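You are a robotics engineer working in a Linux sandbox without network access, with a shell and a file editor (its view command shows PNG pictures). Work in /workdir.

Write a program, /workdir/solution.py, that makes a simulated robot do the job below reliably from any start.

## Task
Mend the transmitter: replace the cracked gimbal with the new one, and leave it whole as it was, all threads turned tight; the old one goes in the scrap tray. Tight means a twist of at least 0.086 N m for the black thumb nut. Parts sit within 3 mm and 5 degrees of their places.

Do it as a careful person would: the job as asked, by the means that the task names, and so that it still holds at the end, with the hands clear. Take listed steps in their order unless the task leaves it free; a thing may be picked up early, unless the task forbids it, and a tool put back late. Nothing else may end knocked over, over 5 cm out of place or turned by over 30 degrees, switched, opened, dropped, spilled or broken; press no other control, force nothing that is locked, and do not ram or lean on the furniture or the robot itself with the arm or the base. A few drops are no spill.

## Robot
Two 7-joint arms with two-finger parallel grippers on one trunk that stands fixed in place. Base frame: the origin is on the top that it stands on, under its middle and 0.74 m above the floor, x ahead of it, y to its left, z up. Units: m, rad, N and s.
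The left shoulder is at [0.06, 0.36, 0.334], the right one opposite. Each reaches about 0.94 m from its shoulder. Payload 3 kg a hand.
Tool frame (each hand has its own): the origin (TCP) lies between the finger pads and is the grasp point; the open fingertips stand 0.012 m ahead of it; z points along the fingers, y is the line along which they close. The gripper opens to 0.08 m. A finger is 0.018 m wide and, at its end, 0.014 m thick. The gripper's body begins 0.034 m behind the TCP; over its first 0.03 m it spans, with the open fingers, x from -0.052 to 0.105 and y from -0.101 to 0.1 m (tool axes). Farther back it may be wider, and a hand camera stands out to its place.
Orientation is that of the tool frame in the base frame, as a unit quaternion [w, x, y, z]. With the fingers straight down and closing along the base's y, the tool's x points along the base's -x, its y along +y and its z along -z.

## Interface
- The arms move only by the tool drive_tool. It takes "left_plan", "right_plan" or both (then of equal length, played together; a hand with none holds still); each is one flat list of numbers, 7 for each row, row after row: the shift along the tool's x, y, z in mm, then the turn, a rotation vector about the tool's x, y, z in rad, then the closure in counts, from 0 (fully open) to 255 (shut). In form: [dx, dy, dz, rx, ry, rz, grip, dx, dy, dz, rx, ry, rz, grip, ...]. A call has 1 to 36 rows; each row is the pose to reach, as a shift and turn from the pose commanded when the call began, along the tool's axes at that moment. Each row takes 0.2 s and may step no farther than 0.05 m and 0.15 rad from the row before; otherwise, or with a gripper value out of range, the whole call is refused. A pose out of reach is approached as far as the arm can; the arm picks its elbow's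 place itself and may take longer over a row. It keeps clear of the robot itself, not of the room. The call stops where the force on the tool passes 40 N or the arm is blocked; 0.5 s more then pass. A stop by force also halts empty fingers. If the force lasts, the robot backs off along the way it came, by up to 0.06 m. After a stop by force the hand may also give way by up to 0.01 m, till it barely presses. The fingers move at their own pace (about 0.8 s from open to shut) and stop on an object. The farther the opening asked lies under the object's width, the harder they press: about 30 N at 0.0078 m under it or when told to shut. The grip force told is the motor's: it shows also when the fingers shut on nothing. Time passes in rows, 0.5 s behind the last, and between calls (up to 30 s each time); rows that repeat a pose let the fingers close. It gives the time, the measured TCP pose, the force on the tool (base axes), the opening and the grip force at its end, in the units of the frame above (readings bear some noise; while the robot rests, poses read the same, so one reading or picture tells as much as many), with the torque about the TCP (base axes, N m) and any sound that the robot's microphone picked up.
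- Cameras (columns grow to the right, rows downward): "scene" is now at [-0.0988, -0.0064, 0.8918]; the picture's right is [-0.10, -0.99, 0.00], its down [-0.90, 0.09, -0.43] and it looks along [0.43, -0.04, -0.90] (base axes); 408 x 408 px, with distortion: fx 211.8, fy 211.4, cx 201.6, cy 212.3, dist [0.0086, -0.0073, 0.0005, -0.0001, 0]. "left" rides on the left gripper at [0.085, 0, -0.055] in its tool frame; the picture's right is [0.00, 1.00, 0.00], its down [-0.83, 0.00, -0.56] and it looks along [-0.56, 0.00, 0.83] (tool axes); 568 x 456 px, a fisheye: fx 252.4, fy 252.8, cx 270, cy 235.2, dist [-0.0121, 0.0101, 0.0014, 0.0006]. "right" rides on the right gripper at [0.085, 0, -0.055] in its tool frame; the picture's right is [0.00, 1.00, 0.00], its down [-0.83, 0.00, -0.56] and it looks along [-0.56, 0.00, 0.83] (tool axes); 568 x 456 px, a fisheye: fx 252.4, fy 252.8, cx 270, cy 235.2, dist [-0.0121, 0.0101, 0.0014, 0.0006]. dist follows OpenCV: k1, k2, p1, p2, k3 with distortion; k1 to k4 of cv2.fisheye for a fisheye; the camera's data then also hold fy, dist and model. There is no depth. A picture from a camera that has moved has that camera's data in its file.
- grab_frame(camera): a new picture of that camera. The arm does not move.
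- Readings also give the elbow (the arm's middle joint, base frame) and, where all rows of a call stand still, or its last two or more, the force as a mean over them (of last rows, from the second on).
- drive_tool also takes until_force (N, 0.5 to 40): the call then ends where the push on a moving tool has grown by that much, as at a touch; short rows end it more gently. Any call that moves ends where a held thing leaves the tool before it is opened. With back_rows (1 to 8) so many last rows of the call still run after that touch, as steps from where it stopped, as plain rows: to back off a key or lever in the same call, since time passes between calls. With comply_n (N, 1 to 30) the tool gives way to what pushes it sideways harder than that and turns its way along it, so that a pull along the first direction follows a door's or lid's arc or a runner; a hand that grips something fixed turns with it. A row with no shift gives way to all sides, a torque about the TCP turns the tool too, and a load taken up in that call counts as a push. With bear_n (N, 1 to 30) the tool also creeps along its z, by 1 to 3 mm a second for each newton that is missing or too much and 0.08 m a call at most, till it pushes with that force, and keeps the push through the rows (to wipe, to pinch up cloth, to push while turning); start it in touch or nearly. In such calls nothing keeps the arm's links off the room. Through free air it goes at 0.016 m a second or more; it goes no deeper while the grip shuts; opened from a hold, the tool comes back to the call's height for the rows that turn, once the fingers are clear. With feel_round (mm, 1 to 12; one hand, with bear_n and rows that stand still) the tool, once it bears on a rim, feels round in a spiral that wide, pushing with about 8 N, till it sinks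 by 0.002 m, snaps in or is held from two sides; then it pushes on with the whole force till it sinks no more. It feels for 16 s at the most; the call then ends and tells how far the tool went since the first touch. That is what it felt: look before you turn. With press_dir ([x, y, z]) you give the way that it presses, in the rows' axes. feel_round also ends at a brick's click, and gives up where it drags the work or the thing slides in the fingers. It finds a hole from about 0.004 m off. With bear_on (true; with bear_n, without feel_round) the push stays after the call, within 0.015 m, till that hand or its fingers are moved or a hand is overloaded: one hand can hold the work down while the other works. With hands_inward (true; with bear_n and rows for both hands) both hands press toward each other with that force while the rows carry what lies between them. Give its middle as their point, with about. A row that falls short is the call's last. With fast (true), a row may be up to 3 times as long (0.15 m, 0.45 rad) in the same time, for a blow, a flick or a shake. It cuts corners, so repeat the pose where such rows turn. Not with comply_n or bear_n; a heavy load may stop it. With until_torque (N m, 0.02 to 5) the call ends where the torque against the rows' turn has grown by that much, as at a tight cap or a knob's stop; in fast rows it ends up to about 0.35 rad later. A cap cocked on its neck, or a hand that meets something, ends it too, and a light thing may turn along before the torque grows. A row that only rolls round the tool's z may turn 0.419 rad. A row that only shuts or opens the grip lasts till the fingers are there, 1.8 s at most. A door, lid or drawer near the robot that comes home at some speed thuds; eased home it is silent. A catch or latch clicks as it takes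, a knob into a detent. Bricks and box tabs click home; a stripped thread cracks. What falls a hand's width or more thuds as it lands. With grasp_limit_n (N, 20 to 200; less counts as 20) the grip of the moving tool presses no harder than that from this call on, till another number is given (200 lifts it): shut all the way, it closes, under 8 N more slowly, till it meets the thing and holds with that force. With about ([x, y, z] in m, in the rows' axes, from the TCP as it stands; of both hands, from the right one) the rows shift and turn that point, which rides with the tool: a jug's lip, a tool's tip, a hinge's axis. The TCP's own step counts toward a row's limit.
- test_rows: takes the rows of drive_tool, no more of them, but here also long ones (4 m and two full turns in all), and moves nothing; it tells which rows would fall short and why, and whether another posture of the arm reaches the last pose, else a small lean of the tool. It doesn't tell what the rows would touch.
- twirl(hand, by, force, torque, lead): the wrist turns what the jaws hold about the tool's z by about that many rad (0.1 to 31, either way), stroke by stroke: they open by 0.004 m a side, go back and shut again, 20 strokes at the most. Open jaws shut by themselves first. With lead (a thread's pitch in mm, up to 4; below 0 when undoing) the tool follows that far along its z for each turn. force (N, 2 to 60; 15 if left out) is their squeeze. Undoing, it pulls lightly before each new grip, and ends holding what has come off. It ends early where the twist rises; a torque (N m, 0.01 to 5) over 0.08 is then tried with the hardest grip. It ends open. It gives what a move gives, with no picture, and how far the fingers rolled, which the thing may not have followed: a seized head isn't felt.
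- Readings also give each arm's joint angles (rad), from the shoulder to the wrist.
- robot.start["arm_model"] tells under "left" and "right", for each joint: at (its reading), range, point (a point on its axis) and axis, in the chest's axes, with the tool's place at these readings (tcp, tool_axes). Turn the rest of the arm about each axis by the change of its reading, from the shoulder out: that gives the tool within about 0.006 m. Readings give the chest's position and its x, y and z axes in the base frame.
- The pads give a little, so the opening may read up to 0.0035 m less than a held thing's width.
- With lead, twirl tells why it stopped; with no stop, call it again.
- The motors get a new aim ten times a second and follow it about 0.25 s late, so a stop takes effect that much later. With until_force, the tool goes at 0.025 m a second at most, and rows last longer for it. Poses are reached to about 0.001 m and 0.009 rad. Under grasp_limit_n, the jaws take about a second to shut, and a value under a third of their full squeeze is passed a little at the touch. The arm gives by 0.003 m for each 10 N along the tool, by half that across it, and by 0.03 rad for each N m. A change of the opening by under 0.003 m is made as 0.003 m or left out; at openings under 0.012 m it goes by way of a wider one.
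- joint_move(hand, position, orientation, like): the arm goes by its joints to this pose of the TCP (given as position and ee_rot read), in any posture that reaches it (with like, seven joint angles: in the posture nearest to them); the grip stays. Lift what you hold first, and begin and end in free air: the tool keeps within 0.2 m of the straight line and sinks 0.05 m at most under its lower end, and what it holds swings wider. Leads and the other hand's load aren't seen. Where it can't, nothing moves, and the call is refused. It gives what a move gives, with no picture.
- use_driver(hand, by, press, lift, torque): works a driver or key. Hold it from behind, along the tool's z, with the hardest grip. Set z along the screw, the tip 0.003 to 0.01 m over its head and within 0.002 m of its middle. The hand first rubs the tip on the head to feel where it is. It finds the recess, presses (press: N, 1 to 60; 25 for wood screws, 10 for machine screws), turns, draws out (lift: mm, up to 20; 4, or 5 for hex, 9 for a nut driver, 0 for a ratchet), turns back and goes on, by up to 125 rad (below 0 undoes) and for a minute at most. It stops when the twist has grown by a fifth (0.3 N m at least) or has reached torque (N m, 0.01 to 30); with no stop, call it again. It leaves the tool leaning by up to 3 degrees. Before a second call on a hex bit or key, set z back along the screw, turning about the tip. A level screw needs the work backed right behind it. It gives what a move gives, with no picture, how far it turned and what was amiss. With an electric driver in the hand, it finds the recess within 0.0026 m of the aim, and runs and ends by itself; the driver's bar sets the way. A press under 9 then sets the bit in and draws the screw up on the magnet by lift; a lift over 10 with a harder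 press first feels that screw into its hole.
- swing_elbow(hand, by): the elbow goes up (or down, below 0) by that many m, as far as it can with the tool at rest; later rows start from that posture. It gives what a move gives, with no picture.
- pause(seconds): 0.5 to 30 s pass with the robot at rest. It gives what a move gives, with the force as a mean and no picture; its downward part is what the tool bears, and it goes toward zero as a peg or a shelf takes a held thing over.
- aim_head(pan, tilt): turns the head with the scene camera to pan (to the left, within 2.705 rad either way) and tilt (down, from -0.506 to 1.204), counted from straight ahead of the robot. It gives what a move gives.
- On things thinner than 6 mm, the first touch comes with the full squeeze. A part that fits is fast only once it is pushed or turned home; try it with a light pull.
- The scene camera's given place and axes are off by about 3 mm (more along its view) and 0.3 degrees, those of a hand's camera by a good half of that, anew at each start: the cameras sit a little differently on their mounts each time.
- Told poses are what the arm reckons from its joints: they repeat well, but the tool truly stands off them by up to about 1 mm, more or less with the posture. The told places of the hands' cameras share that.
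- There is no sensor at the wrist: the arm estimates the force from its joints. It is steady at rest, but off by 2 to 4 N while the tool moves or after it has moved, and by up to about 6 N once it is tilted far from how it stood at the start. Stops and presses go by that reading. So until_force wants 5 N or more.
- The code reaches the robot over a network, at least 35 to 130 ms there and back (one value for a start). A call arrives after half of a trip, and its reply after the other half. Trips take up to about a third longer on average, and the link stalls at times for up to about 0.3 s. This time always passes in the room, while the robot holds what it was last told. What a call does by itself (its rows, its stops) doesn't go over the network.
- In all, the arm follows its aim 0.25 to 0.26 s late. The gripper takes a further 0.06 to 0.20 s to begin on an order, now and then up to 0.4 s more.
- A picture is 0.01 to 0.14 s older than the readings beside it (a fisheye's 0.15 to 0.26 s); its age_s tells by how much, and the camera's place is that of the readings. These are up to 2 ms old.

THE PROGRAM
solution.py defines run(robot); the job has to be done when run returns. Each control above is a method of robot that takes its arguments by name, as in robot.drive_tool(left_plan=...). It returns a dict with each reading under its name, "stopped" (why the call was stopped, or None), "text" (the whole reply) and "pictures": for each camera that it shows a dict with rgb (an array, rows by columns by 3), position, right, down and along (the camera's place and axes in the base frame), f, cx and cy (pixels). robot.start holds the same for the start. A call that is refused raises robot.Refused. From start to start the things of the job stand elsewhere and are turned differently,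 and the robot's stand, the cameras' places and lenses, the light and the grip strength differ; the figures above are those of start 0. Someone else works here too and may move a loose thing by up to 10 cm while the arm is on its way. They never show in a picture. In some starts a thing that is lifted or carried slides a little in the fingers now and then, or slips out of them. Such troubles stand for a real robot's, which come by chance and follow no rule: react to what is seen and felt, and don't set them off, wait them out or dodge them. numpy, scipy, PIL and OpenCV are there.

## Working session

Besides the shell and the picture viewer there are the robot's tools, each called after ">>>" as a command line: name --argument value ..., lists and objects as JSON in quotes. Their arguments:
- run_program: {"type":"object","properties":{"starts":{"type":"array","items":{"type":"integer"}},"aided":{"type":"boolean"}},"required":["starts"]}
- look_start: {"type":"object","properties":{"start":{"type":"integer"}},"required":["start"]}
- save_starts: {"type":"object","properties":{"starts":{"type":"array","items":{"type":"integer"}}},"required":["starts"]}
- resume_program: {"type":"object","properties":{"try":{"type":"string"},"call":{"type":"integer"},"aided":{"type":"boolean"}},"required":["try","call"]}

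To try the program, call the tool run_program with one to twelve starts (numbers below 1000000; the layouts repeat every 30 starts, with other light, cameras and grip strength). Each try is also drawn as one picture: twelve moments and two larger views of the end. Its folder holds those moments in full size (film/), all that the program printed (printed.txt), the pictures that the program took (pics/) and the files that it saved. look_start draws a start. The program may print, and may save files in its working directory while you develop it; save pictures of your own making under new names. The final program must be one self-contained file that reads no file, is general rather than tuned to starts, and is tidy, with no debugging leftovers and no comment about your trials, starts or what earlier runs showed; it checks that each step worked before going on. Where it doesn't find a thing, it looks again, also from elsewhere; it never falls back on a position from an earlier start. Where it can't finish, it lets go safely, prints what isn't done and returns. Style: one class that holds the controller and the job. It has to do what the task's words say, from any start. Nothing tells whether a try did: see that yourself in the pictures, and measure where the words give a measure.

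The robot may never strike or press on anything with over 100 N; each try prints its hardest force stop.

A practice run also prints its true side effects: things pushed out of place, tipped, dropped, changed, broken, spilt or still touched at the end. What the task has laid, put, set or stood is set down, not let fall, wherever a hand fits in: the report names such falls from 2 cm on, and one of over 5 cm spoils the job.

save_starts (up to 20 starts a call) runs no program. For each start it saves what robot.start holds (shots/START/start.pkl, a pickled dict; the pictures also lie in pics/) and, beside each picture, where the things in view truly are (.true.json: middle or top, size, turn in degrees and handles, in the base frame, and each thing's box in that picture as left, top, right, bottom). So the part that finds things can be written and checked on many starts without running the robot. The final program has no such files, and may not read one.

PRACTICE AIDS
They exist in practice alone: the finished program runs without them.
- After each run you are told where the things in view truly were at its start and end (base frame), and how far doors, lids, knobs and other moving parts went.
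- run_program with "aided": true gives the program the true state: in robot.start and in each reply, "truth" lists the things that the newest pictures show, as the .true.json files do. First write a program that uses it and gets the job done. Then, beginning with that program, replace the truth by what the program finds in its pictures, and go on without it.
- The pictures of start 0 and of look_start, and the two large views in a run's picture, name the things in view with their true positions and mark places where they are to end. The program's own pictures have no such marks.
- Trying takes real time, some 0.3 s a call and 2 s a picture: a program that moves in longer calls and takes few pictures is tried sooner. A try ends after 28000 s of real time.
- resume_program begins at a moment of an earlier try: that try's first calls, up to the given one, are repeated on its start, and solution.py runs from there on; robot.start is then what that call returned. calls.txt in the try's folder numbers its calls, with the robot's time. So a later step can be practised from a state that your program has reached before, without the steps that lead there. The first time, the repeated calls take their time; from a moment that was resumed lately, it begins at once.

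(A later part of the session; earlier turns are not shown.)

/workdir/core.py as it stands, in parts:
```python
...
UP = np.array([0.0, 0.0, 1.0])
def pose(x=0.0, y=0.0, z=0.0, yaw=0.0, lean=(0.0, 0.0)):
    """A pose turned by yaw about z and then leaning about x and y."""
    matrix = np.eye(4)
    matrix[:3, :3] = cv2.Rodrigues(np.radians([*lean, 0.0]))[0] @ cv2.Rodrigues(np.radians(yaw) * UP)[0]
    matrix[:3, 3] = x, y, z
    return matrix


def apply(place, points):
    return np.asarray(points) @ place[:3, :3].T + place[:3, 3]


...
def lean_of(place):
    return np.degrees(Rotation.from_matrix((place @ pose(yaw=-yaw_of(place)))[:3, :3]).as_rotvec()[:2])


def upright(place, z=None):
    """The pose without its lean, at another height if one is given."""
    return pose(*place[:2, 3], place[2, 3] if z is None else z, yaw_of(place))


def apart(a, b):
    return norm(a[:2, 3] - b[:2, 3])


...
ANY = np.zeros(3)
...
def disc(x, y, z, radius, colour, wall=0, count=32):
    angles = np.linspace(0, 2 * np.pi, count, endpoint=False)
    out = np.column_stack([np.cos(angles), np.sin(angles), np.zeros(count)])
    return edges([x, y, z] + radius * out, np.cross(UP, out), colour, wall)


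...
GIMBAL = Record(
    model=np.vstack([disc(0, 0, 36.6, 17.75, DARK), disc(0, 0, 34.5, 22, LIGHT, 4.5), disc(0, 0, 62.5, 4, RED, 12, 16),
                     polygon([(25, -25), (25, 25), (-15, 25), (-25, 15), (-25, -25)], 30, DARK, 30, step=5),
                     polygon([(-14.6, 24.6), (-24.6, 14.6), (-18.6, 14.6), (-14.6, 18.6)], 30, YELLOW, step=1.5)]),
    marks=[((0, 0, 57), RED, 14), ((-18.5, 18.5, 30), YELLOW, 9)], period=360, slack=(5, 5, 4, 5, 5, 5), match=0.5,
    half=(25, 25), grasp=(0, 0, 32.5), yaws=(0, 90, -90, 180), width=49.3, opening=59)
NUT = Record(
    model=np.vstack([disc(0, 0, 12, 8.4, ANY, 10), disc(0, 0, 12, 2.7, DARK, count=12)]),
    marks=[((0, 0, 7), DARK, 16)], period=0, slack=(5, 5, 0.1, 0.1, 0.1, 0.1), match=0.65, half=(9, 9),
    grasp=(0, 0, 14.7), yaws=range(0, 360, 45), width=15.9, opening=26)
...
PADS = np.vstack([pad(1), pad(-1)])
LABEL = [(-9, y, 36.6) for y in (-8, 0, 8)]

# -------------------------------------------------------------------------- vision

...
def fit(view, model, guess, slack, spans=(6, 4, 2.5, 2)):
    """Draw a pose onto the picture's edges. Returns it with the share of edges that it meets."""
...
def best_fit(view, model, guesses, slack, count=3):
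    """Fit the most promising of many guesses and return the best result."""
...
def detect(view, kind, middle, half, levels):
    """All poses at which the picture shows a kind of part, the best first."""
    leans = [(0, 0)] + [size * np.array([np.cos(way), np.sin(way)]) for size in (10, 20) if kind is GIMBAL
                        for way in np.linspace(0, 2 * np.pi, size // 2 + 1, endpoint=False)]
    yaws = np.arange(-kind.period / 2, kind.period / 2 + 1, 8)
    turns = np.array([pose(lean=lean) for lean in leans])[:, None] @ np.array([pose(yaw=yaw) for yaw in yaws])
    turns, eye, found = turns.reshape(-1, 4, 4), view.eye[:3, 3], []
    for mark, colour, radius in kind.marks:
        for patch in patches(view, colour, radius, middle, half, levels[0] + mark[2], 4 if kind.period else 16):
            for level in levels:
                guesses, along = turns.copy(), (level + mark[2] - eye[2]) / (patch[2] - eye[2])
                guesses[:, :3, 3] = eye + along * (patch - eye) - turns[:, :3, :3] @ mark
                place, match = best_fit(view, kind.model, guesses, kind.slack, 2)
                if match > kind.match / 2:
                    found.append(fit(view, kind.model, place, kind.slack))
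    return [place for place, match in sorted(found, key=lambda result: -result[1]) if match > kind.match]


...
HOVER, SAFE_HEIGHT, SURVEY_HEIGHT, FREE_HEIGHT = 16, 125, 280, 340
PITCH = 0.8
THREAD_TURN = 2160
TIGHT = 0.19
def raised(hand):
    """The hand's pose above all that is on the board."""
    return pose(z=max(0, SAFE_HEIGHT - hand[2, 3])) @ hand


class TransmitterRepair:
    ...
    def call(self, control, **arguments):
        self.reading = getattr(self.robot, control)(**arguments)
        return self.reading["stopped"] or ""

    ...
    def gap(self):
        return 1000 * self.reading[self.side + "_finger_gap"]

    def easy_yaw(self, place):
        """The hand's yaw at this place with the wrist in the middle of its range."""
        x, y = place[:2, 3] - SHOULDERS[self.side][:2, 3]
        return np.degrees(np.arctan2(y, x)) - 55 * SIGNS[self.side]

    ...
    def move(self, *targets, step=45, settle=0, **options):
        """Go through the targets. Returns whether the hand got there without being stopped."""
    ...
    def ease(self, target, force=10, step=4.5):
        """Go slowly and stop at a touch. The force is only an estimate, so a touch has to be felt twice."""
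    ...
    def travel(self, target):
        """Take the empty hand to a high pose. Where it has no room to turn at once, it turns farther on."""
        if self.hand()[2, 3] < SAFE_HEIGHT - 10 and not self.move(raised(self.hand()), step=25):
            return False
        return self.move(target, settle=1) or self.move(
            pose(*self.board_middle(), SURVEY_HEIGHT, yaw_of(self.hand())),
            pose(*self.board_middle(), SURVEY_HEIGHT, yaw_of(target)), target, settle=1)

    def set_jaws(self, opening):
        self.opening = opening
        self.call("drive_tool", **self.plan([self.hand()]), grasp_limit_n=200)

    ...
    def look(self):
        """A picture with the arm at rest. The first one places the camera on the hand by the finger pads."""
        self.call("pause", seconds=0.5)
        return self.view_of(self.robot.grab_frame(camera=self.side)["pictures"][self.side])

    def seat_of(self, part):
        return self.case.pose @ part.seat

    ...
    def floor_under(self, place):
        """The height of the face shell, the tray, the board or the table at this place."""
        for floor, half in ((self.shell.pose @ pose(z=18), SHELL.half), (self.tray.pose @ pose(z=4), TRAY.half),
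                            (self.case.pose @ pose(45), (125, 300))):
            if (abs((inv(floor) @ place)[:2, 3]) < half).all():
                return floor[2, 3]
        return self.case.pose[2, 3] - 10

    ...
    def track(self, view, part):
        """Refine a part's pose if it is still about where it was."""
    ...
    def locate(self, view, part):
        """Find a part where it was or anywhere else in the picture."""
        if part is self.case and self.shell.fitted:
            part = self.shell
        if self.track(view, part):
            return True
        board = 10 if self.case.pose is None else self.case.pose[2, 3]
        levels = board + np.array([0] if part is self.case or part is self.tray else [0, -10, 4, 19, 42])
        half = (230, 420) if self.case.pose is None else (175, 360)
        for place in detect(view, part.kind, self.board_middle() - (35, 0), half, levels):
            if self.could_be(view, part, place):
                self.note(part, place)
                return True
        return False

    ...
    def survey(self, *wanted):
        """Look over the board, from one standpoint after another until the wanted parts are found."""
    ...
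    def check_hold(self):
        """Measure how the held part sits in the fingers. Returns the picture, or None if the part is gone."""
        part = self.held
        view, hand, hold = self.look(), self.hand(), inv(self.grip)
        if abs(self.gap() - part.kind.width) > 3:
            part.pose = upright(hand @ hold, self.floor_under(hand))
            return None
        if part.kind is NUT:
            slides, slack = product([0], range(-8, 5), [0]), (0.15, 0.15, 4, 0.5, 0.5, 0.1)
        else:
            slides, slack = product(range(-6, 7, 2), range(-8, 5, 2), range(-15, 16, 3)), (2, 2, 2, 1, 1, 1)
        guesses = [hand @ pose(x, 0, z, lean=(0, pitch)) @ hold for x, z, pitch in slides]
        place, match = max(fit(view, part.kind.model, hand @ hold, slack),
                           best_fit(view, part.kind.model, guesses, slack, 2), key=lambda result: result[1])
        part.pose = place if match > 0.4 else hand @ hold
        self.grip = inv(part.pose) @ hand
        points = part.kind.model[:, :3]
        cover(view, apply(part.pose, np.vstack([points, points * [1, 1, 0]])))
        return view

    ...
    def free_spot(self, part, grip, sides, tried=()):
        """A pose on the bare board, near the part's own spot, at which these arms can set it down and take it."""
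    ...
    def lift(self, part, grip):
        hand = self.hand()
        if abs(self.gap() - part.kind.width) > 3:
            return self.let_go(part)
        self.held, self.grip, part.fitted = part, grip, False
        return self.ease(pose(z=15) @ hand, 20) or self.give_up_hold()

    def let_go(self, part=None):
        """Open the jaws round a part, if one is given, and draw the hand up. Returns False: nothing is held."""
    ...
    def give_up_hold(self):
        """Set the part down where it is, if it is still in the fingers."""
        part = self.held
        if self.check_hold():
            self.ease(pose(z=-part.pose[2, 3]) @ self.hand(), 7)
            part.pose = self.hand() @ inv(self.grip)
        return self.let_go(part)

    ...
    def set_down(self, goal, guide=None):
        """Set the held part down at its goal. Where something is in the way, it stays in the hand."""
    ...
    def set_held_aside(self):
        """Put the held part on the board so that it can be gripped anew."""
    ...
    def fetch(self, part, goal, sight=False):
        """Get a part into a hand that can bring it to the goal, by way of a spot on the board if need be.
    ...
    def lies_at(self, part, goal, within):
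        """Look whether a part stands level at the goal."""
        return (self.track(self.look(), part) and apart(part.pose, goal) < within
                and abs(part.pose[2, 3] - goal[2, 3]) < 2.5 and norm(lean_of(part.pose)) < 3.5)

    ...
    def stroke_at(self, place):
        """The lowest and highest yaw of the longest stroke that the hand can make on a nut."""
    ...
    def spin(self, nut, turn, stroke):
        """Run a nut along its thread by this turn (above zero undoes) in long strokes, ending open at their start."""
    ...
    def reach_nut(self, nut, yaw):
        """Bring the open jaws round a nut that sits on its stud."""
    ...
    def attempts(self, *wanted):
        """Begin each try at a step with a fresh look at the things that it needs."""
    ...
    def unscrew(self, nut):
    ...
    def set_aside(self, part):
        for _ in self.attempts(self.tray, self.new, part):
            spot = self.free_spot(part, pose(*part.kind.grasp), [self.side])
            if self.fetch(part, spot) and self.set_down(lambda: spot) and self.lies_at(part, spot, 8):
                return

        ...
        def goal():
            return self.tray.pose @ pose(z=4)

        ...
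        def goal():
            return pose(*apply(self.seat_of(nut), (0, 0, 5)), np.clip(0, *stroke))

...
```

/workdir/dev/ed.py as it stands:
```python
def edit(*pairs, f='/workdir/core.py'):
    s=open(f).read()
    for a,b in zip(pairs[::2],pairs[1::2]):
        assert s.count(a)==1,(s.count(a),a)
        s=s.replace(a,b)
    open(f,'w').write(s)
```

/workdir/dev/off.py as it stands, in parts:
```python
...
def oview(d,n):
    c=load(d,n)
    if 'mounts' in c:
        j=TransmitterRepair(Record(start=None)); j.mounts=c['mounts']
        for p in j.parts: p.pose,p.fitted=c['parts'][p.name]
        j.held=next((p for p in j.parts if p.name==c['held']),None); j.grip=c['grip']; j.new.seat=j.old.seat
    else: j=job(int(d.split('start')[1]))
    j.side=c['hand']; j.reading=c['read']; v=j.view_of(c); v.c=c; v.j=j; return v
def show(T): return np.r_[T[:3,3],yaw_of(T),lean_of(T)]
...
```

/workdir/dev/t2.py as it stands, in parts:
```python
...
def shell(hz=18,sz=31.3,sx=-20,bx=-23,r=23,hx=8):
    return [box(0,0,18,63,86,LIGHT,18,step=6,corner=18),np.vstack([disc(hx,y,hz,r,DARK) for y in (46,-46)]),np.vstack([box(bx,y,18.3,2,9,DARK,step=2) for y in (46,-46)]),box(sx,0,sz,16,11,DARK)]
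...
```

```bash
cd /workdir && sed -n 640,1000p core.py; cat dev/hook.py; cat dev/ed.py
```

```text
    def lift(self, part, grip):
        hand = self.hand()
        if abs(self.gap() - part.kind.width) > 3:
            return self.let_go(part)
        self.held, self.grip, part.fitted = part, grip, False
        return self.ease(pose(z=15) @ hand, 20) or self.give_up_hold()

    def let_go(self, part=None):
        """Open the jaws round a part, if one is given, and draw the hand up. Returns False: nothing is held."""
        if part:
            self.set_jaws(max(part.kind.opening, min(OPEN, self.gap() + 5)))
        self.held = None
        out = self.hand() @ pose(z=15)
        self.move(out, raised(out), step=14)
        return False

    def give_up_hold(self):
        """Set the part down where it is, if it is still in the fingers."""
        part = self.held
        if self.check_hold():
            self.ease(pose(z=-part.pose[2, 3]) @ self.hand(), 7)
            part.pose = self.hand() @ inv(self.grip)
        return self.let_go(part)

    def carry(self, goal):
        """Take the held part over its goal, passing low above the things on the way so that it can't fall far."""
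        part, things, (x, y) = self.held, self.obstacles(self.held), self.held.kind.half
        poses = [self.hand(), *self.route([pose(z=HOVER) @ goal @ self.grip], 20)]
        for hand in poses:
            while min(room_round(hand @ inv(self.grip), [(-x, x, -y, y, 0)], things),
                      self.clearance(hand, part)) < 12:
                hand[2, 3] += 4
        heights = maximum_filter1d([hand[2, 3] for hand in poses], 3)
        for index, hand in enumerate(poses):
            hand[2, 3] = min(max(heights[:index + 1]), max(heights[index:]))
        return self.move(poses[0], *poses, step=22, settle=1)

    def lower(self, goal, guide):
        """Carry the held part to its goal till it touches, watching it and the thing that guides it there."""
        view = self.carry(goal()) and self.check_hold()
        if not view or (guide and not self.track(view, guide)):
            return False
        if self.held.pose[2, 3] - goal()[2, 3] > HOVER + 5:
            if not (self.ease(pose(z=HOVER) @ goal() @ self.grip) and self.check_hold()):
                return False
        target = goal() @ self.grip
        self.move(pose(z=self.hand()[2, 3] - target[2, 3]) @ target)
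        if self.ease(pose(z=2) @ target, 7, step=2):
            self.move(pose(z=-4) @ target, step=1.5, until_force=6)
        self.held.pose = self.hand() @ inv(self.grip)
        return abs(self.gap() - self.held.kind.width) < 3

    def set_down(self, goal, guide=None):
        """Set the held part down at its goal. Where something is in the way, it stays in the hand."""
        part = self.held
        if not self.lower(goal, guide) or part.pose[2, 3] - goal()[2, 3] > 5:
            return False
        part.pose = upright(part.pose, goal()[2, 3])
        self.let_go(part)
        return True

    def insert(self, goal, guide=None):
        """Bring the held part home into a close seat, feeling for it if need be. The jaws stay shut."""
        part = self.held
        for _ in range(3):
            if not self.lower(goal, guide):
                return False
            for feel in ({}, {"feel_round": 4}):
                self.call("drive_tool", **self.plan([self.hand()] * 8), bear_n=6 if part.kind is NUT else 12, **feel)
                if not self.check_hold():
                    return False
                if part.pose[2, 3] - goal()[2, 3] < 2.2 and apart(part.pose, goal()) < 4:
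                    return True
        return False

    def set_held_aside(self):
        """Put the held part on the board so that it can be gripped anew."""
        tried = []
        while len(tried) < 3 and self.check_hold():
            tried.append(self.free_spot(self.held, self.grip, [self.side], tried))
            if self.set_down(lambda: tried[-1]):
                return
        self.give_up_hold()

    def fetch(self, part, goal, sight=False):
        """Get a part into a hand that can bring it to the goal, by way of a spot on the board if need be.

        With sight, the hand first looks at the lower shell from over the goal, where the part will hide it.
        """
        sides = sorted(SIGNS, key=lambda side: (self.strain(side, part.pose), self.strain(side, goal),
                                                side != self.side))
        for side in sides:
            self.use_arm(side)
            grip = None if self.strain(side, goal) > 25 else self.choose_grip(part, goal)
            if grip is not None:
                if sight and self.travel(raised(goal @ grip)):
                    self.track(self.look(), self.case)
                return self.take(part, grip)
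            grip = self.choose_grip(part, None)
            if grip is not None:
                spot = self.free_spot(part, grip, SIGNS)
                if self.take(part, grip):
                    self.set_down(lambda: spot)
                return False
        raise RuntimeError(f"the {part.name} is out of reach")

    def lies_at(self, part, goal, within):
        """Look whether a part stands level at the goal."""
        return (self.track(self.look(), part) and apart(part.pose, goal) < within
                and abs(part.pose[2, 3] - goal[2, 3]) < 2.5 and norm(lean_of(part.pose)) < 3.5)

    # Threads

    def stroke_at(self, place):
        """The lowest and highest yaw of the longest stroke that the hand can make on a nut."""
        easy = self.easy_yaw(place)
        for span, inset in product((180, 135, 90), range(0, 100, 16)):
            ends = sorted(easy + SIGNS[self.side] * (135 - inset - turn) for turn in (0, span))
            hands = [pose(*place[:2, 3], place[2, 3] + NUT.grasp[2], yaw) for yaw in (ends[0] - 5, ends[1] + 5)]
            if self.can_reach(raised(hands[0]), *hands):
                return ends
        raise RuntimeError("the hand has no room to turn a thumb nut")

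    def spin(self, nut, turn, stroke):
        """Run a nut along its thread by this turn (above zero undoes) in long strokes, ending open at their start."""
        x, y, z = apply(self.seat_of(nut), NUT.grasp)
        rise = PITCH / 360
        start, z = (stroke[0], z) if turn > 0 else (stroke[1], z + THREAD_TURN * rise)
        self.opening = NUT.opening
        self.move(pose(x, y, z, start))
        while abs(turn) > 1:
            part = np.sign(turn) * min(abs(turn), stroke[1] - stroke[0])
            angles = np.linspace(0, part, 2 + int(abs(part) / 23))
            forth = [pose(x, y, z + angle * rise, start + angle) for angle in (0, *angles, part)]
            z, turn = z + part * rise, turn - part
            back = [pose(x, y, z, start + angle) for angle in angles[::-1]]
            openings = [NUT.opening] + [0] * (len(forth) - 1) + [NUT.opening] * len(back)
            if self.call("drive_tool", **self.plan(forth + back, openings), grasp_limit_n=200 if part > 0 else 20):
                self.set_jaws(NUT.opening)
                self.move(back[-1])

    def reach_nut(self, nut, yaw):
        """Bring the open jaws round a nut that sits on its stud."""
        self.opening = NUT.opening
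        self.travel(pose(*self.seat_of(nut)[:2, 3], SAFE_HEIGHT, yaw))
        self.ease(pose(*apply(self.seat_of(nut), NUT.grasp) + 28 * UP, yaw))
        self.track(self.look(), self.shell)
        if not self.ease(pose(*apply(self.seat_of(nut), NUT.grasp), yaw)):
            raise RuntimeError(f"something is in the way of the {nut.name}")

    # The steps of the job

    def attempts(self, *wanted):
        """Begin each try at a step with a fresh look at the things that it needs."""
        for _ in range(6):
            if self.held:
                self.set_held_aside()
            self.survey(self.case, *wanted)
            yield
        raise RuntimeError("six tries did not do it")

    def inspect(self):
        for self.side in ("left", "right"):
            self.view_of(self.robot.start["pictures"][self.side])
        self.move(upright(self.hand(), max(FREE_HEIGHT, self.hand()[2, 3])))
        self.side = "left"
        self.use_arm("right")
        self.survey(self.tray, self.new)
        self.travel(raised(self.case.pose @ pose(20)))
        view = self.look()
        self.track(view, self.shell)
        if is_cracked(view, self.good.pose):
            self.old.seat, self.good.seat = self.good.seat, self.old.seat
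            self.note(self.shell, self.shell.pose)
        if not is_cracked(view, self.old.pose) or is_cracked(view, self.good.pose):
            raise RuntimeError("it is not plain which gimbal is cracked")
        self.new.seat = self.old.seat

    def unscrew(self, nut):
        for _ in self.attempts(self.tray, self.new):
            spot = self.free_spot(nut, pose(*NUT.grasp), [self.side])
            stroke = self.stroke_at(nut.pose)
            self.reach_nut(nut, stroke[0])
            self.spin(nut, THREAD_TURN + 180, stroke)
            self.set_jaws(0)
            seat = self.seat_of(self.shell)
            if self.lift(nut, pose(*NUT.grasp)):
                if self.lies_at(self.shell, seat, 5):
                    break
                self.give_up_hold()
        if not (self.set_down(lambda: spot) and self.lies_at(nut, spot, 8)):
            self.set_aside(nut)

    def set_aside(self, part):
        for _ in self.attempts(self.tray, self.new, part):
            spot = self.free_spot(part, pose(*part.kind.grasp), [self.side])
            if self.fetch(part, spot) and self.set_down(lambda: spot) and self.lies_at(part, spot, 8):
                return

    def scrap(self, part):
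        def goal():
            return self.tray.pose @ pose(z=4)

        for _ in self.attempts(self.tray, self.new, part):
            if self.fetch(part, goal()) and self.set_down(goal, self.tray) and self.lies_at(part, goal(), 18):
                return

    def refit(self, part):
        for _ in self.attempts(part):
            if not (self.fetch(part, self.seat_of(part), sight=True) and self.insert(lambda: self.seat_of(part))):
                continue
            self.let_go(part)
            if part is not self.shell:
                self.track(self.look(), self.case)
            part.fitted = self.lies_at(part, self.seat_of(part), 3)
            if part.fitted:
                return

    def screw_on(self, nut):
        def goal():
            return pose(*apply(self.seat_of(nut), (0, 0, 5)), np.clip(0, *stroke))

        for _ in self.attempts(nut):
            if not self.fetch(nut, self.seat_of(nut)):
                continue
            stroke = self.stroke_at(self.seat_of(nut))
            if not self.insert(goal, self.shell):
                continue
            self.held = None
            self.set_jaws(NUT.opening)
            self.spin(nut, 90 - THREAD_TURN, stroke)
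            stop = self.call("twirl", hand=self.side, by=25, lead=PITCH, force=25, torque=TIGHT)
            nut.fitted = "rose to the torque" in stop
            nut.pose = self.seat_of(nut)
            self.let_go(nut)
            if nut.fitted and self.lies_at(nut, self.seat_of(nut), 2.5):
                return

    def run(self):
        steps = [("find the parts", self.inspect),
                 *((f"take off the {nut.name}", self.unscrew, nut) for nut in self.nuts),
                 *((f"take off the {part.name}", self.set_aside, part) for part in (self.shell, self.clamp)),
                 ("put the cracked gimbal in the scrap tray", self.scrap, self.old),
                 *((f"fit the {part.name}", self.refit, part) for part in (self.new, self.clamp, self.shell)),
                 *((f"tighten the {nut.name}", self.screw_on, nut) for nut in self.nuts)]
        try:
            while steps:
                _, action, *arguments = steps[0]
                action(*arguments)
                steps.pop(0)
            print("The transmitter is mended and the cracked gimbal is in the scrap tray.")
        except (RuntimeError, self.robot.Refused) as trouble:
            print(f"Stopped, because {trouble}. Not done: {'; '.join(step[0] for step in steps)}.")
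            if self.held:
                self.give_up_hold()
        self.rest()


def run(robot):
    TransmitterRepair(robot).run()


# ---- development hook ----
import pickle as _pk, traceback as _tb, sys as _sys
np.set_printoptions(precision=1, suppress=True, linewidth=200)
_log = open('log.txt', 'w', buffering=1)
def _show(T): return np.r_[T[:3, 3], yaw_of(T), lean_of(T)]
def _fmt(a):
    if isinstance(a, np.ndarray) and a.shape == (4, 4): return str(_show(a))
    if isinstance(a, Record): return getattr(a, 'name', 'view')
    if callable(a): return 'fn'
    if isinstance(a, float): return '%.1f' % a
    if isinstance(a, (tuple, list)): return '(' + ' '.join(map(_fmt, a)) + ')'
    return str(a)
_S = Record(depth=0, n=0, truth=[], job=None, calls=0, q=0)
def _say(*a): print('%6.1f' % _S.job.reading['t'], '  ' * _S.depth, *a, file=_log)
_NAMES = {'lower shell': 'transmitter lower shell', 'face shell': 'white face shell', 'right thumb nut': 'black thumb nut', 'left thumb nut': 'black thumb nut', 'good gimbal': 'right gimbal'}
def _err(part):
    ts = [t for t in _S.truth or [] if t['name'] == _NAMES.get(part.name, part.name) and 'centre' in t]
    if not ts or part.pose is None: return ''
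    c = apply(part.pose, (14 if part.kind is CASE else 0, 0, {id(CASE): 25.5, id(SHELL): 15.5, id(CLAMP): 7, id(GIMBAL): 31.5, id(NUT): 6, id(TRAY): 14}[id(part.kind)]))
    t = min(ts, key=lambda t: norm(np.array(t['centre']) * 1000 - c))
    return 'ERR %s yaw %.1f tilt %s' % (c - np.array(t['centre']) * 1000, wrap(yaw_of(part.pose) - t['yaw'] - 90), t.get('tilt'))
def _wrap(name):
    f = getattr(TransmitterRepair, name)
    def g(self, *a, **k):
        quiet = name in ('track', 'check_hold', 'can_reach', 'move')
        if not quiet: _say('>', name, *map(_fmt, a)); _S.depth += 1
        try: r = f(self, *a, **k)
        finally: _S.depth -= not quiet
        if name == 'track': _say('track', a[1].name, r, 'q %.2f' % _S.q, _fmt(a[1].pose), _err(a[1]))
        elif name == 'check_hold': _say('hold', self.held.name, r is not None, 'q %.2f' % _S.q, _fmt(inv(self.grip)), _fmt(self.held.pose), _err(self.held))
        elif name == 'move': _say('move', r, _fmt(a[-1]), 'off', _show(inv(a[-1]) @ self.hand()), 'F', self.reading[self.side + '_contact_force'], 'gap %.1f' % self.gap(), 'q', np.array(self.reading[self.side + '_joint angles']), '#%d' % _S.calls)
        elif name == 'can_reach':
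            if not r: _say('cannot reach', _fmt(a[-1]))
        else: _say('<', name, _fmt(r), *([_fmt(a[1].pose), _err(a[1])] if name == 'locate' else []))
        _S.q = 0
        return r
    setattr(TransmitterRepair, name, g)
for _n in 'move can_reach swing use_arm track locate survey check_hold choose_grip free_spot take lift let_go give_up_hold carry lower set_down insert set_held_aside fetch lies_at stroke_at spin reach_nut inspect unscrew set_aside scrap refit screw_on stand_up'.split():
    if hasattr(TransmitterRepair, _n): _wrap(_n)
_fit = fit
def fit(*a, **k):
    r = _fit(*a, **k); _S.q = max(_S.q, r[1]); return r
class _Spy:
    def __init__(s, r): s.r = r; s.start = r.start; s.Refused = r.Refused
    def __getattr__(s, name):
        def f(**k):
            _S.calls += 1
            try: o = getattr(s.r, name)(**k)
            except s.Refused as e: _say('REFUSED', name, e); raise
            if name == 'grab_frame':
                j = _S.job; _S.n += 1; _S.truth = o.get('truth')
                c = dict(o['pictures'][k['camera']], truth=_S.truth, hand=j.side, read={k: v for k, v in j.reading.items() if k not in ('pictures', 'truth', 'arm_model')},
                         mounts=j.mounts, parts={p.name: (p.pose, p.fitted) for p in j.parts}, held=j.held and j.held.name, grip=j.grip)
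                _pk.dump(c, open('p%02d.pkl' % _S.n, 'wb')); _say('PIC', _S.n, '#%d' % _S.calls)
            else:
                ex = [l for l in o['text'].split('\n') if not l.startswith(('left_', 'right_', 'chest', 't:', 'head', 'every row', 'stops so far')) and 'joints allow' not in l]
                if ex or name in ('twirl', 'joint_move') or 'bear_n' in k or 'grasp_limit_n' in k:
                    h = _S.job.side
                    _say('  ', name, {a: b for a, b in k.items() if a in ('bear_n', 'feel_round', 'by')}, ex, *([np.array(o[h + '_position']) * 1000, 'gap', o[h + '_finger_gap'], o[h + '_grip_force'], 'F', o[h + '_contact_force'], 'q', np.array(o[h + '_joint angles']), '#%d' % _S.calls] if 'left_position' in o else []))
            return o
        return f
def run(robot):
    _S.job = TransmitterRepair(_Spy(robot))
    try: _S.job.run()
    except Exception: _say(_tb.format_exc()); print(_tb.format_exc()[-400:])
    print('t', _S.job.reading['t'], 'pics', _S.n, 'calls', _S.calls)
def edit(*pairs, f='/workdir/core.py'):
    s=open(f).read()
    for a,b in zip(pairs[::2],pairs[1::2]):
        assert s.count(a)==1,(s.count(a),a)
        s=s.replace(a,b)
    open(f,'w').write(s)
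```

```bash
cd /workdir && for d in runs/01[78]_*; do awk '/> reach_nut/{f=1} f&&/track face shell/{printf "%s %s %s | ", $5,$6,$7} /< reach_nut/{f=0}' $d/log.txt; echo $d; done; cat dev/t16.py; echo ------; cat dev/t20.py; echo -----; cat dev/off.py; grep -h twirl runs/018_*/log.txt | cut -c1-330 | head -5
```

```text
True q 0.94 | True q 0.89 | runs/017_start11
True q 0.92 | True q 0.88 | runs/017_start12
True q 0.92 | True q 0.93 | runs/017_start13
True q 0.94 | True q 0.88 | runs/017_start14
True q 0.95 | True q 0.88 | runs/017_start15
True q 0.92 | True q 0.87 | runs/017_start16
True q 0.94 | True q 0.89 | runs/017_start17
True q 0.94 | True q 0.87 | runs/017_start18
True q 0.94 | True q 0.88 | runs/017_start36
True q 0.94 | True q 0.89 | runs/017_start4
True q 0.94 | True q 0.88 | runs/018_start15
True q 0.95 | True q 0.87 | runs/018_start20
True q 0.93 | True q 0.88 | runs/018_start21
True q 0.92 | True q 0.88 | runs/018_start23
True q 0.95 | True q 0.89 | runs/018_start25
True q 0.94 | True q 0.89 | runs/018_start26
True q 0.93 | True q 0.89 | runs/018_start27
True q 0.93 | runs/018_start29
True q 0.94 | True q 0.89 | runs/018_start33
True q 0.95 | True q 0.89 | runs/018_start38
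True q 0.94 | True q 0.88 | runs/018_start4
True q 0.92 | runs/018_start58
from off import *
for d,n,name in (('015_start4',63,'right thumb nut'),('013_start0',68,'left thumb nut'),('015_start7',2,'new gimbal'),('015_start10',2,'new gimbal'),('015_start35',2,'new gimbal'),('015_start1',2,'new gimbal'),('013_start0',41,'gimbal clamp'),('013_start0',41,'face shell'),('013_start0',41,'cracked gimbal')):
    v=oview(d,n); j=v.j; p=next(p for p in j.parts if p.name==name); old=p.pose; p.pose=None; t=time.time(); r=j.locate(v,p); print(d,name,r,r and show(p.pose),old is not None and show(old),'%.1fs'%(time.time()-t))
for p in j.parts[1:-1]:
    for fitted in (0,1):
        if fitted and p.seat is None: continue
        T=j.seat_of(p) if fitted else p.pose
        print(p.name,fitted,[round(j.clearance(T@pose(*p.kind.grasp,y),p),1) for y in p.kind.yaws])
t=time.time(); [j.clearance(T,p) for _ in range(100)]; print((time.time()-t)/100)
------
# replay every choose_grip of a logged run with the present code
from off import *
import re,sys
for d in sys.argv[1:]:
    pic=0; out=[]
    for l in open(f'../runs/{d}/log.txt'):
        m=re.search(r'PIC (\d+)',l)
        if m: pic=int(m.group(1))
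        m=re.search(r'> choose_grip ([a-z ]+?) (\[.*\]|None)',l)
        if m:
            v=oview(d,pic+1); j=v.j; j.can_reach=lambda *a:True; p=next(p for p in j.parts if p.name==m.group(1))
            g=None
            if m.group(2)!='None': a=np.array(m.group(2)[1:-1].split(),float); g=pose(*a[:4],a[4:])
            grip=j.choose_grip(p,g)
            out.append('%s %s'%(p.name[:9],None if grip is None else '%d/%d room %.1f %.1f'%(yaw_of(p.pose@grip),yaw_of(g@grip) if g is not None else 999,j.clearance(p.pose@grip,p),j.clearance(g@grip,p) if g is not None else 99)))
    print(d,' | '.join(out))
-----
"""offline helpers on core.py"""
import sys,pickle,glob,json,time
sys.path.insert(0,'/workdir'); sys.path.insert(0,'/workdir/dev')
from core import *
import core
from ortho import load,save,truth
np.set_printoptions(precision=1,suppress=True,linewidth=190)
_J={}
def job(s):
    if s not in _J:
        st=pickle.load(open(f'/workdir/shots/{s}/start.pkl','rb'))
        j=TransmitterRepair(Record(start=st))
        for j.side in ('left','right'): j.view_of(st['pictures'][j.side])
        _J[s]=j
    return _J[s]
def oview(d,n):
    c=load(d,n)
    if 'mounts' in c:
        j=TransmitterRepair(Record(start=None)); j.mounts=c['mounts']
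        for p in j.parts: p.pose,p.fitted=c['parts'][p.name]
        j.held=next((p for p in j.parts if p.name==c['held']),None); j.grip=c['grip']; j.new.seat=j.old.seat
    else: j=job(int(d.split('start')[1]))
    j.side=c['hand']; j.reading=c['read']; v=j.view_of(c); v.c=c; v.j=j; return v
def show(T): return np.r_[T[:3,3],yaw_of(T),lean_of(T)]
def overlay(v,items,scale=2,crop=True,gamma=0.8):
    im=cv2.resize((255*(v.rgb.clip(0,255)/255)**gamma).astype(np.uint8),None,fx=scale,fy=scale,interpolation=cv2.INTER_CUBIC); P=[]
    for model,T in items:
        _,px,o,seen=[a[0] for a in outline(v,model,T[None])]; c=contrast(v,model,px[None],o)[0]
        for p,s,k in zip(px,seen,c):
            q=((p+.5)*scale-.5).round().astype(int); P.append(q); cv2.circle(im,(int(q[0]),int(q[1])),1,(0,0,255) if not s else (0,255,0) if k>9 else (255,0,255),-1)
    if crop and P:
        lo=np.clip(np.min(P,0)-20*scale,0,[500*scale,400*scale]); hi=np.maximum(np.max(P,0)+20*scale,lo+10); im=im[lo[1]:hi[1],lo[0]:hi[0]]
    return im[::-1,::-1].copy()
 536.1       twirl {'by': 25} ['fingers rolled: 1.798', 'strokes: 3', 'stopped: the twist at the wrist rose to the torque asked for'] [225.1  13.1  66.6] gap 0.0257 0.0 F [0.0, -1.5, 2.0] q [ 0.5  0.3  0.6  2.7 -0.5  0.3 -0.3] #326
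 658.7       twirl {'by': 25} ['fingers rolled: 1.763', 'strokes: 3', 'stopped: the twist at the wrist rose to the torque asked for'] [224.7 145.6  66.6] gap 0.0257 0.1 F [1.1, 1.0, 1.6] q [ 0.4  0.7  0.8  2.2 -0.9  0.6  0. ] #370
 560.5       twirl {'by': 25} ['fingers rolled: 1.798', 'strokes: 3', 'stopped: the twist at the wrist rose to the torque asked for'] [225.5  13.   66.5] gap 0.0256 0.0 F [0.4, -0.4, -0.3] q [ 0.4  0.3  0.6  2.7 -0.5  0.3 -0.3] #340
 681.9       twirl {'by': 25} ['fingers rolled: 1.763', 'strokes: 3', 'stopped: the twist at the wrist rose to the torque asked for'] [226.4 145.4  66.2] gap 0.0256 0.1 F [0.5, -0.1, 0.2] q [ 0.3  0.7  0.9  2.2 -0.9  0.7  0. ] #384
 564.8       twirl {'by': 25} ['fingers rolled: 1.798', 'strokes: 3', 'stopped: the twist at the wrist rose to the torque asked for'] [225.1  13.1  66.8] gap 0.0258 0.0 F [0.6, 1.7, -1.9] q [ 0.5  0.3  0.6  2.7 -0.5  0.3 -0.3] #343
```

```bash
cd /workdir/dev && cat > e19.py <<'EOF'
from ed import edit
edit(
'product((180, 135, 90), range(0, 100, 16))','product((180, 135, 90, 60), range(0, 130, 10))',
# detect
'''    leans = [(0, 0)] + [size * np.array([np.cos(way), np.sin(way)]) for size in (10, 20) if kind is GIMBAL
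                        for way in np.linspace(0, 2 * np.pi, size // 2 + 1, endpoint=False)]
    yaws = np.arange(-kind.period / 2, kind.period / 2 + 1, 8)
    turns = np.array([pose(lean=lean) for lean in leans])[:, None] @ np.array([pose(yaw=yaw) for yaw in yaws])
    turns, eye, found = turns.reshape(-1, 4, 4), view.eye[:3, 3], []
''','''    stances = [np.array([pose(yaw=yaw) for yaw in np.arange(-kind.period / 2, kind.period / 2 + 1, 8)])]
    if kind.slack[3] > 1:
        stances.append(np.vstack([pose(lean=lean) @ stances[0] for lean in LEANS]))
    eye, found = view.eye[:3, 3], []
''',
'''            for level in levels:
                guesses, along''','''            for level, turns in product(levels, stances):
                guesses, along''',
'''    return [place for place, match in sorted(found, key=lambda result: -result[1]) if match > kind.match]
''','''    found.sort(key=lambda result: 0.004 * norm(lean_of(result[0])) - result[1])
    return [place for place, match in found if match > kind.match]
''',
'''LABEL = [(-9, y, 36.6) for y in (-8, 0, 8)]
''','''LABEL = [(-9, y, 36.6) for y in (-8, 0, 8)]
LEANS = np.vstack([disc(0, 0, 0, size, ANY, count=count)[:, :2] for size, count in ((10, 6), (20, 11))])
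''',
'"""All poses at which the picture shows a kind of part, the best first."""','"""All poses at which the picture shows a kind of part, the clearest and most level first."""',
# grips
'''    def easy_yaw(self, place):''','''    def grips(self, part):
        return abs(self.gap() - part.kind.width) < 3

    def easy_yaw(self, place):''',
'''        if abs(self.gap() - part.kind.width) > 3:
            part.pose = upright(hand @ hold, self.floor_under(hand))
''','''        if not self.grips(part):
            part.pose = upright(hand @ hold, self.case.pose[2, 3])
''',
'''        place, match = max(fit(view, part.kind.model, hand @ hold, slack),
                           best_fit(view, part.kind.model, guesses, slack, 2), key=lambda result: result[1])
        part.pose = place if match > 0.4 else hand @ hold
''','''        kept, slid = fit(view, part.kind.model, hand @ hold, slack), best_fit(view, part.kind.model, guesses, slack, 2)
        place, match = slid if slid[1] > kept[1] + 0.05 else kept
        part.pose = place if match > 0.3 else hand @ hold
''',
'''        if abs(self.gap() - part.kind.width) > 3:
            return self.let_go(part)
''','''        if not self.grips(part):
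            return self.let_go(part)
''',
'return abs(self.gap() - self.held.kind.width) < 3','return self.grips(self.held)',
'''        """Find a part where it was or anywhere else in the picture."""
        if part is self.case and self.shell.fitted:
''','''        """Find a part where it was or anywhere else in the picture. The face shell stands in for what it covers."""
        if part is self.case and (self.shell.fitted or apart(self.shell.pose, part.pose) < 120):
''',
# reach_nut
'''        """Bring the open jaws round a nut that sits on its stud."""
        self.opening = NUT.opening
        self.travel(pose(*self.seat_of(nut)[:2, 3], SAFE_HEIGHT, yaw))
        self.ease(pose(*apply(self.seat_of(nut), NUT.grasp) + 28 * UP, yaw))
        self.track(self.look(), self.shell)
        if not self.ease(pose(*apply(self.seat_of(nut), NUT.grasp), yaw)):
            raise RuntimeError(f"something is in the way of the {nut.name}")
''','''        """Bring the open jaws round a nut that sits on its stud. Returns whether they got there."""
        def target(height=0):
            return pose(*apply(self.seat_of(nut), NUT.grasp) + height * UP, yaw)

        self.opening = NUT.opening
        return (self.travel(raised(target())) and self.ease(target(28)) and self.track(self.look(), self.shell)
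                and self.ease(target())) or self.let_go()

    def tighten(self, nut, stroke):
        """Turn a nut that is nearly home till it takes the full twist. Returns whether it did."""
        for _ in range(3):
            if "rose to the torque" in self.call("twirl", hand=self.side, by=12, lead=PITCH, force=25, torque=TIGHT):
                return True
            self.move(pose(*apply(self.seat_of(nut), NUT.grasp), stroke[1]))
        return False
''',
# attempts
'''        """Begin each try at a step with a fresh look at the things that it needs."""
        for _ in range(6):
            if self.held:
                self.set_held_aside()
            self.survey(self.case, *wanted)
            yield
        raise RuntimeError("six tries did not do it")
''','''        """Begin each try at a step with a fresh look at the things that it needs or has to keep clear of."""
        for _ in range(8):
            if self.held:
                self.set_held_aside()
            self.survey(self.case, *([] if self.new.fitted else [self.tray, self.new]), *wanted)
            yield
        raise RuntimeError("the step failed again and again")
''',
'''        for _ in self.attempts(self.tray, self.new):
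            spot = self.free_spot(nut, pose(*NUT.grasp), [self.side])
            stroke = self.stroke_at(nut.pose)
            self.reach_nut(nut, stroke[0])
            self.spin(nut, THREAD_TURN + 180, stroke)
            self.set_jaws(0)
            seat = self.seat_of(self.shell)
            if self.lift(nut, pose(*NUT.grasp)):
                if self.lies_at(self.shell, seat, 5):
                    break
                self.give_up_hold()
        if not (self.set_down(lambda: spot) and self.lies_at(nut, spot, 8)):
            self.set_aside(nut)
''','''        """Undo a nut till it lifts off without the shell, or is no longer on its stud, and put it on the board."""
        for _ in self.attempts():
            spot, stroke = self.free_spot(nut, pose(*NUT.grasp), [self.side]), self.stroke_at(self.seat_of(nut))
            if not self.reach_nut(nut, stroke[0]):
                continue
            self.spin(nut, THREAD_TURN + 180, stroke)
            self.set_jaws(0)
            gone, seat = not self.grips(nut), self.seat_of(self.shell)
            if (self.lift(nut, pose(*NUT.grasp)) and self.lies_at(self.shell, seat, 5)) or gone:
                break
            if self.held:
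                self.give_up_hold()
        nut.fitted = False
        if not (self.held and self.set_down(lambda: spot) and self.lies_at(nut, spot, 8)):
            self.set_aside(nut)
''',
'''        for _ in self.attempts(self.tray, self.new, part):
            spot =''','''        for _ in self.attempts(part):
            spot =''',
'''        for _ in self.attempts(self.tray, self.new, part):
            if self.fetch(part, goal()) and self.set_down(goal, self.tray) and self.lies_at(part, goal(), 18):
                return
''','''        for _ in self.attempts(part):
            if not part.fitted and self.lies_at(part, goal(), 28):
                return
            if self.fetch(part, goal()) and self.set_down(goal, self.tray) and self.lies_at(part, goal(), 28):
                return
''',
'''            stop = self.call("twirl", hand=self.side, by=25, lead=PITCH, force=25, torque=TIGHT)
            nut.fitted = "rose to the torque" in stop
            nut.pose = self.seat_of(nut)
            self.let_go(nut)
            if nut.fitted and self.lies_at(nut, self.seat_of(nut), 2.5):
                return
''','''            nut.fitted, nut.pose = self.tighten(nut, stroke), self.seat_of(nut)
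            self.let_go(nut)
            if nut.fitted and self.lies_at(nut, self.seat_of(nut), 2.5):
                return
            self.unscrew(nut)
''')
EOF
python e19.py && awk 'length>120' ../core.py; python t16.py | head -9; python t20.py 018_start15 018_start20
cat > t26.py <<'EOF'
# replay every survey: locate case, tray, new + from-scratch detection of shell/clamp/gimbals
from off import *
import re,sys
for d in sys.argv[1:]:
    L=open(f'../runs/{d}/log.txt').read().split('\n'); insurvey=False
    for l in L:
        if '> survey' in l: insurvey=True; what=l.split('survey')[1]
        m=re.search(r'PIC (\d+)',l)
        if m and insurvey:
            insurvey=False
            v=oview(d,int(m.group(1))); j=v.j
            if j.case.pose is None or j.tray.pose is None: continue
            out=[]
            for p in [j.case]+([] if j.new.fitted else [j.tray,j.new]):
                out.append(int(j.locate(v,p)))
            p=[p for p in j.parts if what.strip().endswith(p.name)][0]
            if p is not j.case:
                j.track(v,p); old=p.pose; p.pose=None; f=p.fitted; t=time.time(); r=j.locate(v,p)
                out+=[p.name,r,r and show(inv(old)@p.pose),'%.1fs'%(time.time()-t)]
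            print(d,m.group(1),*out)
EOF
python t26.py 018_start15 018_start27
```

```text
015_start4 right thumb nut True [307.7 -89.8  10.7   0.    0.    0. ] [ 398.5 -111.5   10.7    0.1   -0.     0. ] 0.3s
013_start0 left thumb nut True [325.1 229.8  11.   -0.   -0.    0. ] [347.5 168.7  10.9  -0.   -0.    0. ] 0.3s
015_start7 new gimbal True [ 188.4 -200.7    6.   -99.7   -0.2  -19.6] False 1.2s
015_start10 new gimbal True [179.5 -71.3   5.3   7.8  -0.4 -15.6] False 1.1s
015_start35 new gimbal True [ 181.9 -224.     6.5  109.2   -0.5  -14.3] False 0.8s
015_start1 new gimbal True [ 155.1 -186.    11.8  -43.5   -0.5   -0.4] False 1.1s
013_start0 gimbal clamp True [352.9  79.    9.4  -0.5   0.2  -0.4] [353.2  77.7  10.2  -0.5   0.1   0.7] 0.4s
013_start0 face shell True [249.9 226.    9.6   0.1   0.1  -0. ] [249.8 224.6  10.2  -0.   -0.1  -0.1] 0.6s
013_start0 cracked gimbal True [ 288.2 -211.9   10.6   -1.    -0.7   -0.1] [ 286.6 -209.5   13.7   -0.2   -0.5    0.3] 1.2s
018_start15 face shel 0/0 room 1.3 34.8 | gimbal cl 0/0 room 2.1 13.5 | cracked g -89/-90 room 6.7 6.5 | new gimba -90/-89 room 5.3 6.8 | gimbal cl 0/0 room 12.4 1.6 | face shel 0/0 room 34.8 1.0 | right thu 0/0 room 9.2 2.9 | left thum 0/0 room 6.1 2.2
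018_start20 face shel 0/0 room 0.9 35.9 | gimbal cl 0/0 room 1.6 13.8 | cracked g 89/89 room 6.7 6.5 | new gimba 14/89 room 34.6 4.1 | gimbal cl 0/0 room 10.2 1.5 | face shel 0/0 room 36.1 0.3 | right thu 0/0 room 8.7 2.9 | left thum 0/0 room 6.4 2.3
018_start15 4 1 1 1 new gimbal True [ 0.2  1.   1.9 -0.1  0.  -0.3] 1.5s
018_start15 9 1 1 1 new gimbal True [ 0.   0.1  0.4 -0.  -0.1  0. ] 1.8s
018_start15 15 1 1 1 face shell True [-0. -0.  0. -0. -0.  0.] 0.7s
018_start15 21 1 1 1 gimbal clamp True [-0.  -0.   0.1 -0.   0.  -0. ] 0.3s
018_start15 27 1 1 1 cracked gimbal True [ 0.7  0.7 -5.1  0.1 -1.   1. ] 1.1s
018_start15 33 1 1 1 new gimbal True [ 0.1  0.5  1.   0.1 -0.1 -0.2] 1.4s
018_start15 42 1 gimbal clamp True [-0.1 -0.1  0.3 -0.  -0.1  0.1] 0.5s
018_start15 51 1 face shell True [ 0.   0.1 -0.1  0.   0.  -0. ] 0.7s
018_start15 59 1 right thumb nut True [ 0.2 -0.2 -0.4  0.1 -0.  -0. ] 0.3s
018_start15 65 1 left thumb nut True [-0.   0.   0.  -0.1 -0.  -0. ] 0.3s
018_start27 4 1 1 1 new gimbal True [ 0.8  1.5  2.4 -0.1 -0.1  0.1] 1.3s
018_start27 9 1 1 1 new gimbal True [-0.2 -0.5 -0.8 -0.1  0.1 -0.1] 1.2s
018_start27 15 1 1 1 face shell True [-0.1 -0.   0.2  0.  -0.1  0.4] 0.6s
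018_start27 21 1 1 1 gimbal clamp True [ 0.1 -0.  -0.7  0.   0.2 -0.4] 0.3s
018_start27 27 1 1 1 cracked gimbal True [ 1.6  1.9 -7.6  1.2  0.7 -0.1] 1.6s
018_start27 33 1 1 1 new gimbal True [ 0.8  1.5  2.5  0.3 -0.3  0.1] 1.2s
018_start27 34 1 1 1
018_start27 43 1 gimbal clamp True [ 0.3  0.2 -0.5  0.1  0.2 -0.3] 0.5s
018_start27 52 1 face shell True [-0.  -0.2  0.2 -0.  -0.1  0. ] 0.7s
018_start27 53 1
018_start27 61 1 right thumb nut True [-0.1  0.1  0.1  0.1 -0.  -0. ] 0.3s
018_start27 67 1 left thumb nut True [-0.2  0.1  0.3  0.2 -0.  -0. ] 0.4s
```

```bash
cd /workdir && cp core.py dev/core_019.py && cat core.py dev/hook.py > solution.py && python -c "import ast;ast.parse(open('solution.py').read())"
```

```text
(no output)
```

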